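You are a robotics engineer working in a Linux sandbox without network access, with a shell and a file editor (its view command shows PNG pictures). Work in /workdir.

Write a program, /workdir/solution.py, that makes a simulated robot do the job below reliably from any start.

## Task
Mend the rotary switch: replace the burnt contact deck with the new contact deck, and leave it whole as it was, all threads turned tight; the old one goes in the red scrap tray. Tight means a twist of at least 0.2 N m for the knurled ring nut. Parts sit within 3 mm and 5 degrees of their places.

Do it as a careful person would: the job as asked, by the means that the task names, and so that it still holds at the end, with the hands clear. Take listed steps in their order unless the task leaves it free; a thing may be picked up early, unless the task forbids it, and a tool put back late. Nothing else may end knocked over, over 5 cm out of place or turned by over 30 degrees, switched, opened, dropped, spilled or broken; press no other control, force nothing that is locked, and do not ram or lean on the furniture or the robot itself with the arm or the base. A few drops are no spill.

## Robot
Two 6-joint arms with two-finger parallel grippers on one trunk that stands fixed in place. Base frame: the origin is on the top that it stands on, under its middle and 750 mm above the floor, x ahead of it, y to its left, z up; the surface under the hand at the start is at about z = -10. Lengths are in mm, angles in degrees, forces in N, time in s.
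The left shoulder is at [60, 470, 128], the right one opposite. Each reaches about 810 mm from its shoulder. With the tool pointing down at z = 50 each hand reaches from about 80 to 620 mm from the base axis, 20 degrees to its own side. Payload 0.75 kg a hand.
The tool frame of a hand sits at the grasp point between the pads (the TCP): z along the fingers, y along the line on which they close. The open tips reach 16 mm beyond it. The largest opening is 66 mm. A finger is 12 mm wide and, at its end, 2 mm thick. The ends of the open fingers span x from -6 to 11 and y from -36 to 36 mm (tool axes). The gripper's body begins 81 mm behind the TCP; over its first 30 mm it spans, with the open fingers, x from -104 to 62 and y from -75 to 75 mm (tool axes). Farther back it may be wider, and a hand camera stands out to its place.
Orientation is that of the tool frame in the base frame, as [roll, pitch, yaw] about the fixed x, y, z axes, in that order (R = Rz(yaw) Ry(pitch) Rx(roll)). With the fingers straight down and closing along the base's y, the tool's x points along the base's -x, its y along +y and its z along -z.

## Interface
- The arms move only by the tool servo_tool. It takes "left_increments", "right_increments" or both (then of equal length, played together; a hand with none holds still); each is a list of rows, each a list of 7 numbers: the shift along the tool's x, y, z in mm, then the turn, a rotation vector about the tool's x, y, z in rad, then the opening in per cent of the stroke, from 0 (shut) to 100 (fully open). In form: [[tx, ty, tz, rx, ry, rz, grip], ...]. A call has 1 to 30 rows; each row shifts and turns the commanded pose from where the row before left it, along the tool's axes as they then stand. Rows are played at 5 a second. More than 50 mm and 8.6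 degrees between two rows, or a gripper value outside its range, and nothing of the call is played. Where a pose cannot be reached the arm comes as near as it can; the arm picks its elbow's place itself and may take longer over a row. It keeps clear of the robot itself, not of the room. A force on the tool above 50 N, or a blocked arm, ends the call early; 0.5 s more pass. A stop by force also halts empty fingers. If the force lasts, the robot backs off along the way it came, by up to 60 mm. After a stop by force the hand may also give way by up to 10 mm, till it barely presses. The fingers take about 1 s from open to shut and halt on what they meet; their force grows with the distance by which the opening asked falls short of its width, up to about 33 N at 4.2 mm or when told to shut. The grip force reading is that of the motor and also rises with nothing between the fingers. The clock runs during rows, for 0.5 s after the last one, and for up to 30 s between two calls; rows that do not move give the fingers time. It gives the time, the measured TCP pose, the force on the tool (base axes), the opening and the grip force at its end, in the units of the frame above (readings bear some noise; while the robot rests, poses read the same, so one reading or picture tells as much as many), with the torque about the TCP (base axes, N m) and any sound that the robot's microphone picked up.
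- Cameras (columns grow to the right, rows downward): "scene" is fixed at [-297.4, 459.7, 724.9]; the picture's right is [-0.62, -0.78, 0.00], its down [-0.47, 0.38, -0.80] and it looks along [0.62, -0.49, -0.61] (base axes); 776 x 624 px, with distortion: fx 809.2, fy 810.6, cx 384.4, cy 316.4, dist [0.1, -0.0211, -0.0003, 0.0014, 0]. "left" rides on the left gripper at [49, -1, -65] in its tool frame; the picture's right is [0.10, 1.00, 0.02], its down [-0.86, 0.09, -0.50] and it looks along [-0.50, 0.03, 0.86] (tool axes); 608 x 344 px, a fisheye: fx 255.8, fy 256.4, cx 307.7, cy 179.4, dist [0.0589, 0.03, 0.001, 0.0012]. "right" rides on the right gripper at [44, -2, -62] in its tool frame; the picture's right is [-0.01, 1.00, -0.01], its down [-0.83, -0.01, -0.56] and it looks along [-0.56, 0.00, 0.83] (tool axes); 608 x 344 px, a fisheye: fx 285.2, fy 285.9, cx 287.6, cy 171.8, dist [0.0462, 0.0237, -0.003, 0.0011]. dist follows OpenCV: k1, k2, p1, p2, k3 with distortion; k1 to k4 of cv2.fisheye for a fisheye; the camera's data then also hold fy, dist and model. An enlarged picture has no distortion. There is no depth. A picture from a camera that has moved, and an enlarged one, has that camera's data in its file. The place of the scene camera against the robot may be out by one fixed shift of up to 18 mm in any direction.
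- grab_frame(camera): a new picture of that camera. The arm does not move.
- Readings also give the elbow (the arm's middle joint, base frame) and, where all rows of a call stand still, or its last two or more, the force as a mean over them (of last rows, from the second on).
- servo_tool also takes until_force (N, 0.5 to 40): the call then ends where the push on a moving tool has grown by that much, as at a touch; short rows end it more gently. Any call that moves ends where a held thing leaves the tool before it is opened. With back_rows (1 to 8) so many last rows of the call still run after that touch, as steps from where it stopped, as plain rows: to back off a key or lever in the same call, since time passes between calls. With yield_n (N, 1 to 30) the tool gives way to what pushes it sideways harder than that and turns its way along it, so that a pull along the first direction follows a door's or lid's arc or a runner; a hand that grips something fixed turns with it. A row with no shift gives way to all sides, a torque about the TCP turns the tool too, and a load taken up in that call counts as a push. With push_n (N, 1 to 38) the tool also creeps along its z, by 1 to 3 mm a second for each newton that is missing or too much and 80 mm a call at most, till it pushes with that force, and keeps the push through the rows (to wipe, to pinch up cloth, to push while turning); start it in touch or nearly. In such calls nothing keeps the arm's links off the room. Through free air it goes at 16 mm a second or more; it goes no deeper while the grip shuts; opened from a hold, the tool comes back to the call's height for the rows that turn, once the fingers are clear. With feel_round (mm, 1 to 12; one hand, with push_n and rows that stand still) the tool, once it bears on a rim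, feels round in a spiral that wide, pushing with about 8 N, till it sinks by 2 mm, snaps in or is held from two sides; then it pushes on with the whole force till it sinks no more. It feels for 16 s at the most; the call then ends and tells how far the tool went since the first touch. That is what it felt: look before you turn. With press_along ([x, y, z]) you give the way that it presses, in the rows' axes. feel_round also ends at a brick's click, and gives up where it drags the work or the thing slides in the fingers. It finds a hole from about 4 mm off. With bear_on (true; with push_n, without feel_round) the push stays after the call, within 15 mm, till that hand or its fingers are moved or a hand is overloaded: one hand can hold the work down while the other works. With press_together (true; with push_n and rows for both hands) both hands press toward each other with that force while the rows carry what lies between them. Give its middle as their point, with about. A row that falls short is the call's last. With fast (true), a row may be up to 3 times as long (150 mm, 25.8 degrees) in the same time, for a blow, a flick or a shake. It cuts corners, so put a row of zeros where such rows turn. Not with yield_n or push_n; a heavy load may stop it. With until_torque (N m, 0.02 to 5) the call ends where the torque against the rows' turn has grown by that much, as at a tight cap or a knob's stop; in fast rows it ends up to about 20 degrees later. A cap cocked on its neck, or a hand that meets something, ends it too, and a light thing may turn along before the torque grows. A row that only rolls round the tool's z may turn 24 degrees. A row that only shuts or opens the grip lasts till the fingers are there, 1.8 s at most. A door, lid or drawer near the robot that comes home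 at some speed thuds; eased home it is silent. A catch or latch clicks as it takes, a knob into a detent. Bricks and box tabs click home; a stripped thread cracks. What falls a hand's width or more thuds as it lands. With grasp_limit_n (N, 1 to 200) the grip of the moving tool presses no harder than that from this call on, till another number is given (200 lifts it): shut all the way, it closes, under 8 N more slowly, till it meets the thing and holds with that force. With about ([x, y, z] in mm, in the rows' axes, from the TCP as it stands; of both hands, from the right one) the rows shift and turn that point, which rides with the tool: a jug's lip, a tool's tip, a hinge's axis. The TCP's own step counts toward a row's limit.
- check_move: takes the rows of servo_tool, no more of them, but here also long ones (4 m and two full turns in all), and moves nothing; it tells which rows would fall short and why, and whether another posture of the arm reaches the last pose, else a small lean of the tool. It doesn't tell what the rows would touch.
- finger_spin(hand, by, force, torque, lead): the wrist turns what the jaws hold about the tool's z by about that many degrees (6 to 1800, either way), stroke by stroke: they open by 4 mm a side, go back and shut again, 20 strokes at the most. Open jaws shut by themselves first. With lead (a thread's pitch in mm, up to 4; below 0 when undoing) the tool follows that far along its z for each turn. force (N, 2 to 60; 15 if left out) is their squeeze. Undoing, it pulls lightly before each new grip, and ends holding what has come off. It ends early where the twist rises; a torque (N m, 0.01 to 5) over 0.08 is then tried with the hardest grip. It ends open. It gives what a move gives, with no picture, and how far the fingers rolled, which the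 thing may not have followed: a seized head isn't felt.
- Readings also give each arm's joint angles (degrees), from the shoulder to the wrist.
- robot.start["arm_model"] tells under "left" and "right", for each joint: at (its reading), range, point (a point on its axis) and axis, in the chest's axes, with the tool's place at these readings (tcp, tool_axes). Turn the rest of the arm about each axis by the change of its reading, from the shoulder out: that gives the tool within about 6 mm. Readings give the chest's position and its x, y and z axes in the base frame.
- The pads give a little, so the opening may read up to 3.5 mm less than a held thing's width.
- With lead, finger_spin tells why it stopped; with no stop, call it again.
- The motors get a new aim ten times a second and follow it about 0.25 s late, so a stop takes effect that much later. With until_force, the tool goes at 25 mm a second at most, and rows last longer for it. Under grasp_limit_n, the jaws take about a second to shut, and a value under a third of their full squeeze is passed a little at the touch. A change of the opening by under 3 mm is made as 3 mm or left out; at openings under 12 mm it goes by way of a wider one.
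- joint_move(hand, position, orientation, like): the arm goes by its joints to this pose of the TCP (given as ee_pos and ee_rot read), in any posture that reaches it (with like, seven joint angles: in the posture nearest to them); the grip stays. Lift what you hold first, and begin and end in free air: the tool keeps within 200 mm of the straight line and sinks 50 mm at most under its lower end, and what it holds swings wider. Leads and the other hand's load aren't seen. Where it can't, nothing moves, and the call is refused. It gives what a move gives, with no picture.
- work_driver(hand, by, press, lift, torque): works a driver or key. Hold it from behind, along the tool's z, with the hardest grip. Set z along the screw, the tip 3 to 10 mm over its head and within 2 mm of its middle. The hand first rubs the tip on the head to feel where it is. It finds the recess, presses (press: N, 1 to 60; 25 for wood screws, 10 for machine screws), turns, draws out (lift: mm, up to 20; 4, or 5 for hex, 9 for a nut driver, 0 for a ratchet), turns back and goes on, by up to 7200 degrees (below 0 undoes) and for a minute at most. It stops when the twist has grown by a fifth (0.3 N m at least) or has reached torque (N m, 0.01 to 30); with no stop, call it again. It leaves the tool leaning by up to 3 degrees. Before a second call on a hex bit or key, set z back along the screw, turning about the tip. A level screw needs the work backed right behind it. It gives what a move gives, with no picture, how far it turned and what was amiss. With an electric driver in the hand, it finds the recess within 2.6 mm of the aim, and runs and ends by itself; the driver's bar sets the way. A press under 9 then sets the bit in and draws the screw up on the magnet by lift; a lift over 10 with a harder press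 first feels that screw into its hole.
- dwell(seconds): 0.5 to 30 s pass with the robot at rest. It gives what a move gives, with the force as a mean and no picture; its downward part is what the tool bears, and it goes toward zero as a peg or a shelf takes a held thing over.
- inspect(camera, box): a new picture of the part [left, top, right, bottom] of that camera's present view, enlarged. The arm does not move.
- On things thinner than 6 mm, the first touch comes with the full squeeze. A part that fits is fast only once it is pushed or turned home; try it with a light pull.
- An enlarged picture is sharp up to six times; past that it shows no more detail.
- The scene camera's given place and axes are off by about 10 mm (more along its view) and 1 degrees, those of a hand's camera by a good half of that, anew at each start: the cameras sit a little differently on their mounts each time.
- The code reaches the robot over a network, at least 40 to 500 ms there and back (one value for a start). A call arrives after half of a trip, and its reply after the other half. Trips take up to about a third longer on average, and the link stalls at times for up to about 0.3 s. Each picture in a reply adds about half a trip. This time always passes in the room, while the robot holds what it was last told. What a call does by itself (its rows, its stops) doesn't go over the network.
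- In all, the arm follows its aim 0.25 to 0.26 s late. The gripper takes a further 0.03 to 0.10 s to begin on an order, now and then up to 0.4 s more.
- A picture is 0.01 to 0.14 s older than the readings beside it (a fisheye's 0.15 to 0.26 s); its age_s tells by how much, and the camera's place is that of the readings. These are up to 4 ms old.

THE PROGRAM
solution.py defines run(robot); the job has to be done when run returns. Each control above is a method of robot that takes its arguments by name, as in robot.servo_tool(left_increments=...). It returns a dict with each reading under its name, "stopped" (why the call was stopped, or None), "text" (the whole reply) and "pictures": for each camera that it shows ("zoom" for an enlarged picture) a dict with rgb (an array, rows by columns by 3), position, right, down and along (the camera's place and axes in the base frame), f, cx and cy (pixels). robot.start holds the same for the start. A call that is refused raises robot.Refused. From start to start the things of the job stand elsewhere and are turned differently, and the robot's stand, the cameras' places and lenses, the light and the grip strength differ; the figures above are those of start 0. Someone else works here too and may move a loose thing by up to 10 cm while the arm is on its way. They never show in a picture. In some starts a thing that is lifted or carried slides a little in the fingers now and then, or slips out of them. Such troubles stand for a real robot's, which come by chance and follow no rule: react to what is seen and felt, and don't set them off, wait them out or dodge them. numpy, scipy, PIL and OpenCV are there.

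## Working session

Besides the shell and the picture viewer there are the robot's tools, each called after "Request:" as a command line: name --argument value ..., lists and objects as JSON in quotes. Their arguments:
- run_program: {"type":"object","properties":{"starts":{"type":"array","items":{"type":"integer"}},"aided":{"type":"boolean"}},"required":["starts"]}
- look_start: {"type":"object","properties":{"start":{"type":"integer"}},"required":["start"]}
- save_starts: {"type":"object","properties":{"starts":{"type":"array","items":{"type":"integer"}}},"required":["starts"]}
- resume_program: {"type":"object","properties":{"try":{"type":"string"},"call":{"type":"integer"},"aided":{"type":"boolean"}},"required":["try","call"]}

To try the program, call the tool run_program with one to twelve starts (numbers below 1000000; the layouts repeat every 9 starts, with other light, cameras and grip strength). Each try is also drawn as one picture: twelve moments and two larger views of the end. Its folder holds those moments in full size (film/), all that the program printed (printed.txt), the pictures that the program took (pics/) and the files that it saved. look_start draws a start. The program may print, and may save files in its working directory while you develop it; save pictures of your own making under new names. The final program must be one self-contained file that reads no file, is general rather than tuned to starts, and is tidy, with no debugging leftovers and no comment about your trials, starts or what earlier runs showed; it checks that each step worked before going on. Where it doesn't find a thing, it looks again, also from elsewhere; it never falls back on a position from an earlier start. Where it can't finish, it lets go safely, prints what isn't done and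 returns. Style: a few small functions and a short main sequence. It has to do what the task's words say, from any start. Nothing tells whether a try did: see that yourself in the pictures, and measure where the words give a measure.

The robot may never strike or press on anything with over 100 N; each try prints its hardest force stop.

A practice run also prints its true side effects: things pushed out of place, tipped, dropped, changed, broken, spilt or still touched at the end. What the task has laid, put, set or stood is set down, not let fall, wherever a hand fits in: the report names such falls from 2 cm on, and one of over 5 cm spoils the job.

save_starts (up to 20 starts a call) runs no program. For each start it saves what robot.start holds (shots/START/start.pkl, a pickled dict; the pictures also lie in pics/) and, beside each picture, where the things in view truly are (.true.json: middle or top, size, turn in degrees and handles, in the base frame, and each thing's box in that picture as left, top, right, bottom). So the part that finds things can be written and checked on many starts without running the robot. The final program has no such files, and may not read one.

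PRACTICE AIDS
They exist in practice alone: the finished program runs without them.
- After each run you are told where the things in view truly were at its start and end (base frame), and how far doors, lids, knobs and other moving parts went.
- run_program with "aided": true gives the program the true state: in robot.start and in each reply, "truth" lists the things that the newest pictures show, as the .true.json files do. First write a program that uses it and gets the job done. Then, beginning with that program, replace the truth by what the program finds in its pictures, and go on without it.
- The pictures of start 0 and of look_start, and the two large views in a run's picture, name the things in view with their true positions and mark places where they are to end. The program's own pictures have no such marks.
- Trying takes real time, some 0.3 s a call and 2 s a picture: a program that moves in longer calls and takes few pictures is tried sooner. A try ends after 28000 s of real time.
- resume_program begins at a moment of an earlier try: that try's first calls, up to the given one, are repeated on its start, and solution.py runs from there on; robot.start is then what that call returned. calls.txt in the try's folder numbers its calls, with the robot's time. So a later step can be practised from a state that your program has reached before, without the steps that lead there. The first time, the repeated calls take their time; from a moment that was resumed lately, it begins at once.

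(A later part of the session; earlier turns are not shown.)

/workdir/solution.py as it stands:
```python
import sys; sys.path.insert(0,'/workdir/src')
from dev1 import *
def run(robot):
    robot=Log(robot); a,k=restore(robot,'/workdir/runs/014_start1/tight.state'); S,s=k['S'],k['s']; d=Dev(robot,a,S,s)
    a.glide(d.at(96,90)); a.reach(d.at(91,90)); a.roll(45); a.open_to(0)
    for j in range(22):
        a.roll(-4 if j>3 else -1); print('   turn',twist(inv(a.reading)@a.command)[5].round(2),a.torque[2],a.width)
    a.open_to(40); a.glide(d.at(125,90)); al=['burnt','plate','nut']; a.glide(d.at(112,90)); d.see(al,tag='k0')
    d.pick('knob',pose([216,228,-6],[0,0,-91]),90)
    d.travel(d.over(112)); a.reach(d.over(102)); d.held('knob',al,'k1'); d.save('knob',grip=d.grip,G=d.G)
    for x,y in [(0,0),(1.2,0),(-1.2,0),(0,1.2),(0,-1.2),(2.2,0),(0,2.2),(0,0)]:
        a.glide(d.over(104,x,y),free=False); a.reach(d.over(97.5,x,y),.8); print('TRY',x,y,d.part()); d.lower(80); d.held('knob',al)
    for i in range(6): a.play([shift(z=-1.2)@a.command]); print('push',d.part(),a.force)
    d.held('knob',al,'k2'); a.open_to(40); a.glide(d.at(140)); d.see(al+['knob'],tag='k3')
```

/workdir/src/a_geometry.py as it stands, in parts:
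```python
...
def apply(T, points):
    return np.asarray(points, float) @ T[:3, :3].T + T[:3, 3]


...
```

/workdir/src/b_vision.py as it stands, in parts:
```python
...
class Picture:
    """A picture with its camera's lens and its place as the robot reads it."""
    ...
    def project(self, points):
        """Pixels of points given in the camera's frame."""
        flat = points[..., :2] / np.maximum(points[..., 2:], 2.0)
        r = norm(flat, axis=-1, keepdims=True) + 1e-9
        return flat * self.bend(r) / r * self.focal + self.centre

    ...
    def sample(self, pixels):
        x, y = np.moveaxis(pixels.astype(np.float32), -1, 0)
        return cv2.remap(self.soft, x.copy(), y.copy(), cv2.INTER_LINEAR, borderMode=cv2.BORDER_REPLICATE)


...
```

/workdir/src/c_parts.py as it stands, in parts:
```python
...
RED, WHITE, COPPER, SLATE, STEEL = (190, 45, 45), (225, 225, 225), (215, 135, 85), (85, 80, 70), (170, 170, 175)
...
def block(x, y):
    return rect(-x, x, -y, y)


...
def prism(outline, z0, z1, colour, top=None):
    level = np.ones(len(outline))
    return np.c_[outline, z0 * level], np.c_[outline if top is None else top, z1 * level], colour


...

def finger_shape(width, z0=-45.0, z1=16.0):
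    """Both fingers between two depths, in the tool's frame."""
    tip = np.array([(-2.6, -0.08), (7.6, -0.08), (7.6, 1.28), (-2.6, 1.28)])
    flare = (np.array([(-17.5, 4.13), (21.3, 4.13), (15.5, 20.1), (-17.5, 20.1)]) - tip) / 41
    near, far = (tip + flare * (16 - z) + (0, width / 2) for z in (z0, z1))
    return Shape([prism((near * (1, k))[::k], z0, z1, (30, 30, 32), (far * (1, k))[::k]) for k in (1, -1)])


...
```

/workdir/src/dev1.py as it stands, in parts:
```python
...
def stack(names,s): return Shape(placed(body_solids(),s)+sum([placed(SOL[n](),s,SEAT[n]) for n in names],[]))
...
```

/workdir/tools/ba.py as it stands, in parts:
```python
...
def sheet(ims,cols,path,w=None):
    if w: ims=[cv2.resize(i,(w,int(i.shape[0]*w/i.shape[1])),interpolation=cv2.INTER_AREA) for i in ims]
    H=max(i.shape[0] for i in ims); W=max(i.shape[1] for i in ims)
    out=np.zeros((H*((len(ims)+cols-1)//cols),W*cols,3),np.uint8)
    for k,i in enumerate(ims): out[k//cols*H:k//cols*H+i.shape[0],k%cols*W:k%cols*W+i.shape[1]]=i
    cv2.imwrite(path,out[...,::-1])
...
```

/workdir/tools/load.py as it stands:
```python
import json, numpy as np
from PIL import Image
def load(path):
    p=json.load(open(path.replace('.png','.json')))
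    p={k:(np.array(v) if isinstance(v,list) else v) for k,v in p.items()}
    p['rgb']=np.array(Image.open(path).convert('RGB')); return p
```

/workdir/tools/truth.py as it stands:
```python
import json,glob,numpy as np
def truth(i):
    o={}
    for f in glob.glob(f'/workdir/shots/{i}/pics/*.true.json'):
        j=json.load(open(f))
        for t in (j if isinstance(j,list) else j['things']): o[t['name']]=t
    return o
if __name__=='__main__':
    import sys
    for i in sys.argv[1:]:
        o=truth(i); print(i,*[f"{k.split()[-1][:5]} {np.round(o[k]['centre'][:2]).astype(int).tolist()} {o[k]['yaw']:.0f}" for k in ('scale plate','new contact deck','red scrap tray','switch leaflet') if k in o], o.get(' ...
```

Request:
save_starts --starts '[38,39,40,41,42,43,44,45,46,47,48,49,50,51,52,53,54,55,56,57]'

```text
shots/38: start.pkl, pics/000_scene.true.json, pics/000_right.true.json, pics/000_left.true.json
shots/39: start.pkl, pics/000_scene.true.json, pics/000_right.true.json, pics/000_left.true.json
shots/40: start.pkl, pics/000_scene.true.json, pics/000_right.true.json, pics/000_left.true.json
shots/41: start.pkl, pics/000_scene.true.json, pics/000_right.true.json, pics/000_left.true.json
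shots/42: start.pkl, pics/000_scene.true.json, pics/000_right.true.json, pics/000_left.true.json
shots/43: start.pkl, pics/000_scene.true.json, pics/000_right.true.json, pics/000_left.true.json
shots/44: start.pkl, pics/000_scene.true.json, pics/000_right.true.json, pics/000_left.true.json
shots/45: start.pkl, pics/000_scene.true.json, pics/000_right.true.json, pics/000_left.true.json
shots/46: start.pkl, pics/000_scene.true.json, pics/000_right.true.json, pics/000_left.true.json
shots/47: start.pkl, pics/000_scene.true.json, pics/000_right.true.json, pics/000_left.true.json
shots/48: start.pkl, pics/000_scene.true.json, pics/000_right.true.json, pics/000_left.true.json
shots/49: start.pkl, pics/000_scene.true.json, pics/000_right.true.json, pics/000_left.true.json
shots/50: start.pkl, pics/000_scene.true.json, pics/000_right.true.json, pics/000_left.true.json
shots/51: start.pkl, pics/000_scene.true.json, pics/000_right.true.json, pics/000_left.true.json
shots/52: start.pkl, pics/000_scene.true.json, pics/000_right.true.json, pics/000_left.true.json
shots/53: start.pkl, pics/000_scene.true.json, pics/000_right.true.json, pics/000_left.true.json
shots/54: start.pkl, pics/000_scene.true.json, pics/000_right.true.json, pics/000_left.true.json
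shots/55: start.pkl, pics/000_scene.true.json, pics/000_right.true.json, pics/000_left.true.json
shots/56: start.pkl, pics/000_scene.true.json, pics/000_right.true.json, pics/000_left.true.json
shots/57: start.pkl, pics/000_scene.true.json, pics/000_right.true.json, pics/000_left.true.json
```

```bash
cd /workdir && python - <<'E'
import sys; sys.path.insert(0,'tools')
from truth import *
o=truth(20)
for k,v in o.items(): print(k,{a:b for a,b in v.items() if a not in('name','box')})
for L in range(9):
    for i in list(range(L,58,9))[:4]:
        o=truth(i); f=lambda k:(f"{o[k]['centre'][0]:.0f},{o[k]['centre'][1]:.0f} {o[k]['yaw']:.0f}/{o[k].get('tilt',0):.0f}" if k in o else '-')
        print(i,'sw',f('scale plate'),'knob',f('pointer knob'),'deck',f('new contact deck'),'tray',f('red scrap tray'),'leaf',f('switch leaflet'),o['scale plate']['size'][0],o['new contact deck']['size'],o['red scrap tray']['size'],len(o))
print([truth(i)['scale plate']['size'][0] for i in range(58)])
print(max(truth(i)['new contact deck'].get('tilt',0) for i in range(58)))
E
```

```text
new contact deck {'centre': [242.0, -172.0, -1.0], 'size': [51.0, 45.0, 15.0], 'yaw': -74.0, 'tilt': 0, 'foot_top_z': [-9.0, 6.0]}
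scale plate {'centre': [307.0, -19.0, 60.0], 'size': [55.0, 55.0, 9.0], 'yaw': -104.0, 'tilt': 0, 'foot_top_z': [55.0, 64.0]}
knurled ring nut {'centre': [307.0, -19.0, 70.0], 'size': [28.0, 28.0, 10.0], 'yaw': -162.0, 'tilt': 0, 'foot_top_z': [65.0, 75.0]}
pointer knob {'centre': [308.0, -19.0, 89.0], 'size': [21.0, 45.0, 26.0], 'yaw': -104.0, 'tilt': 0, 'foot_top_z': [76.0, 102.0]}
burnt contact deck {'centre': [307.0, -19.0, 48.0], 'size': [51.0, 45.0, 15.0], 'yaw': -104.0, 'tilt': 0, 'foot_top_z': [40.0, 55.0]}
red scrap tray {'centre': [246.0, -361.0, 2.0], 'size': [126.0, 98.0, 22.0], 'yaw': -79.0, 'tilt': 0, 'foot_top_z': [-9.0, 14.0]}
switch leaflet {'centre': [533.0, 47.0, 132.0], 'size': [445.0, 204.0, 281.0], 'yaw': -95.0, 'tilt': 0, 'foot_top_z': [-9.0, 273.0]}
0 sw 300,106 -82/0 knob 301,106 -82/0 deck 193,-26 -24/0 tray 287,-186 -86/0 leaf 494,223 -85/0 56.0 [51.0, 46.0, 15.0] [126.0, 99.0, 22.0] 7
9 sw 300,106 -82/0 knob 301,106 -82/0 deck 193,-26 -24/0 tray 287,-186 -86/0 leaf 494,223 -85/0 56.0 [51.0, 46.0, 15.0] [126.0, 99.0, 22.0] 7
18 sw 300,106 -82/0 knob 301,106 -82/0 deck 193,-26 -24/0 tray 287,-186 -86/0 leaf 494,223 -85/0 56.0 [51.0, 46.0, 15.0] [126.0, 99.0, 22.0] 7
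27 sw 300,106 -82/0 knob 301,106 -82/0 deck 193,-26 -24/0 tray 287,-186 -86/0 leaf 494,223 -85/0 56.0 [51.0, 46.0, 15.0] [126.0, 99.0, 22.0] 7
1 sw 296,90 -84/0 knob 297,90 -84/0 deck 185,-53 -48/0 tray 277,-198 -100/0 leaf 552,61 -89/0 54.0 [50.0, 44.0, 15.0] [128.0, 94.0, 23.0] 7
10 sw 296,90 -84/0 knob 297,90 -84/0 deck 185,-53 -48/0 tray 277,-198 -100/0 leaf 552,61 -89/0 54.0 [50.0, 44.0, 15.0] [128.0, 94.0, 23.0] 7
19 sw 296,90 -84/0 knob 297,90 -84/0 deck 185,-53 -48/0 tray 277,-198 -100/0 leaf 552,61 -89/0 54.0 [50.0, 44.0, 15.0] [128.0, 94.0, 23.0] 7
28 sw 296,90 -84/0 knob 297,90 -84/0 deck 185,-53 -48/0 tray 277,-198 -100/0 leaf 552,61 -89/0 54.0 [50.0, 44.0, 15.0] [128.0, 94.0, 23.0] 7
2 sw 307,-19 -104/0 knob 308,-19 -104/0 deck 242,-172 -74/0 tray 246,-361 -79/0 leaf - 55.0 [51.0, 45.0, 15.0] [126.0, 98.0, 22.0] 6
11 sw 307,-19 -104/0 knob 308,-19 -104/0 deck 242,-172 -74/0 tray 246,-361 -79/0 leaf 533,47 -95/0 55.0 [51.0, 45.0, 15.0] [126.0, 98.0, 22.0] 7
20 sw 307,-19 -104/0 knob 308,-19 -104/0 deck 242,-172 -74/0 tray 246,-361 -79/0 leaf 533,47 -95/0 55.0 [51.0, 45.0, 15.0] [126.0, 98.0, 22.0] 7
29 sw 307,-19 -104/0 knob 308,-19 -104/0 deck 242,-172 -74/0 tray 246,-361 -79/0 leaf - 55.0 [51.0, 45.0, 15.0] [126.0, 98.0, 22.0] 6
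3 sw 305,25 -102/0 knob 306,25 -102/0 deck 114,-14 -70/0 tray 335,-136 -99/0 leaf 592,64 -100/0 54.0 [50.0, 45.0, 15.0] [129.0, 98.0, 24.0] 7
12 sw 305,25 -102/0 knob 306,25 -102/0 deck 114,-14 -70/0 tray 335,-136 -99/0 leaf 592,64 -100/0 54.0 [50.0, 45.0, 15.0] [129.0, 98.0, 24.0] 7
21 sw 305,25 -102/0 knob 306,25 -102/0 deck 114,-14 -70/0 tray 335,-136 -99/0 leaf 592,64 -100/0 54.0 [50.0, 45.0, 15.0] [129.0, 98.0, 24.0] 7
30 sw 305,25 -102/0 knob 306,25 -102/0 deck 114,-14 -70/0 tray 335,-136 -99/0 leaf 592,64 -100/0 54.0 [50.0, 45.0, 15.0] [129.0, 98.0, 24.0] 7
4 sw 240,93 -76/0 knob 240,94 -76/0 deck 176,-25 -53/0 tray 369,-160 -91/0 leaf 440,226 -71/0 58.0 [53.0, 48.0, 16.0] [122.0, 98.0, 22.0] 7
13 sw 240,93 -76/0 knob 240,94 -76/0 deck 176,-25 -53/0 tray 369,-160 -91/0 leaf 440,226 -71/0 58.0 [53.0, 48.0, 16.0] [122.0, 98.0, 22.0] 7
22 sw 240,93 -76/0 knob 240,94 -76/0 deck 176,-25 -53/0 tray 369,-160 -91/0 leaf 440,226 -71/0 58.0 [53.0, 48.0, 16.0] [122.0, 98.0, 22.0] 7
31 sw 240,93 -76/0 knob 240,94 -76/0 deck 176,-25 -53/0 tray 369,-160 -91/0 leaf 440,226 -71/0 58.0 [53.0, 48.0, 16.0] [122.0, 98.0, 22.0] 7
5 sw 298,71 -86/0 knob 298,71 -86/0 deck 133,-4 -87/0 tray 392,-260 -68/0 leaf 498,184 -69/0 56.0 [52.0, 46.0, 15.0] [123.0, 98.0, 22.0] 7
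14 sw 298,71 -86/0 knob 298,71 -86/0 deck 133,-4 -87/0 tray 392,-260 -68/0 leaf 498,184 -69/0 56.0 [52.0, 46.0, 15.0] [123.0, 98.0, 22.0] 7
23 sw 298,71 -86/0 knob 298,71 -86/0 deck 133,-4 -87/0 tray 392,-260 -68/0 leaf 498,184 -69/0 56.0 [52.0, 46.0, 15.0] [123.0, 98.0, 22.0] 7
32 sw 298,71 -86/0 knob 298,71 -86/0 deck 133,-4 -87/0 tray 392,-260 -68/0 leaf 498,184 -69/0 56.0 [52.0, 46.0, 15.0] [123.0, 98.0, 22.0] 7
6 sw 310,11 -101/0 knob 311,11 -101/0 deck 200,-138 -80/0 tray 435,-273 -128/0 leaf 477,76 -100/0 54.0 [50.0, 44.0, 15.0] [129.0, 93.0, 23.0] 7
15 sw 310,11 -101/0 knob 311,11 -101/0 deck 200,-138 -80/0 tray 435,-273 -128/0 leaf 477,76 -100/0 54.0 [50.0, 44.0, 15.0] [129.0, 93.0, 23.0] 7
24 sw 310,11 -101/0 knob 311,11 -101/0 deck 200,-138 -80/0 tray 435,-273 -128/0 leaf 477,76 -100/0 54.0 [50.0, 44.0, 15.0] [129.0, 93.0, 23.0] 7
33 sw 310,11 -101/0 knob 311,11 -101/0 deck 200,-138 -80/0 tray 435,-273 -128/0 leaf 477,76 -100/0 54.0 [50.0, 44.0, 15.0] [129.0, 93.0, 23.0] 7
7 sw 326,17 -100/0 knob 327,17 -100/0 deck 119,-58 -100/0 tray 364,-238 -105/0 leaf 506,65 -98/0 55.0 [51.0, 45.0, 15.0] [130.0, 93.0, 24.0] 7
16 sw 326,17 -100/0 knob 327,17 -100/0 deck 119,-58 -100/0 tray 364,-237 -105/0 leaf 506,65 -98/0 55.0 [51.0, 45.0, 15.0] [130.0, 93.0, 24.0] 7
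25 sw 326,17 -100/0 knob 327,17 -100/0 deck 119,-58 -100/0 tray 364,-237 -105/0 leaf 506,65 -98/0 55.0 [51.0, 45.0, 15.0] [130.0, 93.0, 24.0] 7
34 sw 326,17 -100/0 knob 327,17 -100/0 deck 119,-58 -100/0 tray 364,-237 -105/0 leaf 506,65 -98/0 55.0 [51.0, 45.0, 15.0] [130.0, 93.0, 24.0] 7
8 sw 292,84 -87/0 knob 293,84 -87/0 deck 248,-45 -114/0 tray 411,-163 -88/0 leaf 485,187 -78/0 54.0 [50.0, 45.0, 15.0] [122.0, 94.0, 23.0] 7
17 sw 292,84 -87/0 knob 293,84 -87/0 deck 248,-45 -114/0 tray 411,-163 -88/0 leaf 485,187 -78/0 54.0 [50.0, 45.0, 15.0] [122.0, 94.0, 23.0] 7
26 sw 292,84 -87/0 knob 293,84 -87/0 deck 248,-45 -114/0 tray 411,-163 -88/0 leaf 485,187 -78/0 54.0 [50.0, 45.0, 15.0] [122.0, 94.0, 23.0] 7
35 sw 292,84 -87/0 knob 293,84 -87/0 deck 248,-45 -114/0 tray 411,-163 -88/0 leaf 485,187 -78/0 54.0 [50.0, 45.0, 15.0] [122.0, 94.0, 23.0] 7
[56.0, 54.0, 55.0, 54.0, 58.0, 56.0, 54.0, 55.0, 54.0, 56.0, 54.0, 55.0, 54.0, 58.0, 56.0, 54.0, 55.0, 54.0, 56.0, 54.0, 55.0, 54.0, 58.0, 56.0, 54.0, 55.0, 54.0, 56.0, 54.0, 55.0, 54.0, 58.0, 56.0, 54.0, 55.0, 54.0, 56.0, 54.0, 55.0, 54.0, 58.0, 56.0, 54.0, 55.0, 54.0, 56.0, 54.0, 55.0, 54.0, 58.0, 56.0, 54.0, 55.0, 54.0, 56.0, 54.0, 55.0, 54.0]
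0
```

```bash
cd /workdir
cat >> src/c_parts.py <<'E'
E
python - <<'E'
import re
p='/workdir/src/c_parts.py'; s=open(p).read()
s=s.replace('''def finger_shape(''','''def tray_solids():
    return [prism(block(62, 47), 0, 22, RED)]


def finger_shape(''')
open(p,'w').write(s)
E
cat > /tmp/map.py <<'E'
import sys; sys.path[:0]=['/workdir/src','/workdir/tools']
from ba import *
from d_arm import *
import pickle,glob
GRID=np.stack(np.meshgrid(np.arange(20,580,4.),np.arange(-480,481,4.),[0.],indexing='ij'),-1)[:,:,0]
def ground(pic,cam):
    P=apply(inv(cam),GRID+(0,0,-6)); px=pic.project(P)
    seen=((px>0)&(px<pic.size-1)).all(-1)&(P[...,2]>0)
    rgb=pic.sample(px); L=np.log(rgb+8); light=L.mean(-1); hue=L-light[...,None]
    core=seen&(light>3.8)&(np.abs(GRID[...,1])<330)&(GRID[...,0]<330)
    h0=np.median(hue[core],0); l0=np.median(light[core])
    d=norm(hue-h0,axis=-1)
    return rgb*seen[...,None],seen&(d<.11)&(np.abs(light-l0)<.5),norm(h0)
ims=[]
for i in range(0,58,3):
    pic=Picture(load(f'/workdir/shots/{i}/pics/000_scene.png')); rgb,b,h=ground(pic,pic.place); print(i,round(h,2),end='; ')
    rgb[b]=rgb[b]*.5+(127,0,127); ims.append(rgb.astype(np.uint8)[::-1,::-1])
for i in (0,2,4,5,6,8):
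  for s in ('left','right'):
    pic=Picture(load(sorted(glob.glob(f'/workdir/data/wide/{i}/*_{s}.png'))[-1])); rgb,b,h=ground(pic,pic.place); print(i,round(h,2),end='; ')
    rgb[b]=rgb[b]*.5+(127,0,127); ims.append(rgb.astype(np.uint8)[::-1,::-1])
sheet([cv2.resize(i,None,fx=1.5,fy=1.5) for i in ims],5,'/tmp/o.png')
E
python /tmp/map.py
```

```text
0 0.2; 3 0.28; 6 0.35; 9 0.2; 12 0.31; 15 0.28; 18 0.36; 21 0.19; 24 0.16; 27 0.26; 30 0.18; 33 0.27; 36 0.2; 39 0.22; 42 0.38; 45 0.21; 48 0.19; 51 0.18; 54 0.24; 57 0.39; 0 0.15; 0 0.15; 2 0.18; 2 0.24; 4 0.22; 4 0.21; 5 0.22; 5 0.24; 6 0.36; 6 0.27; 8 0.23; 8 0.24; 
```

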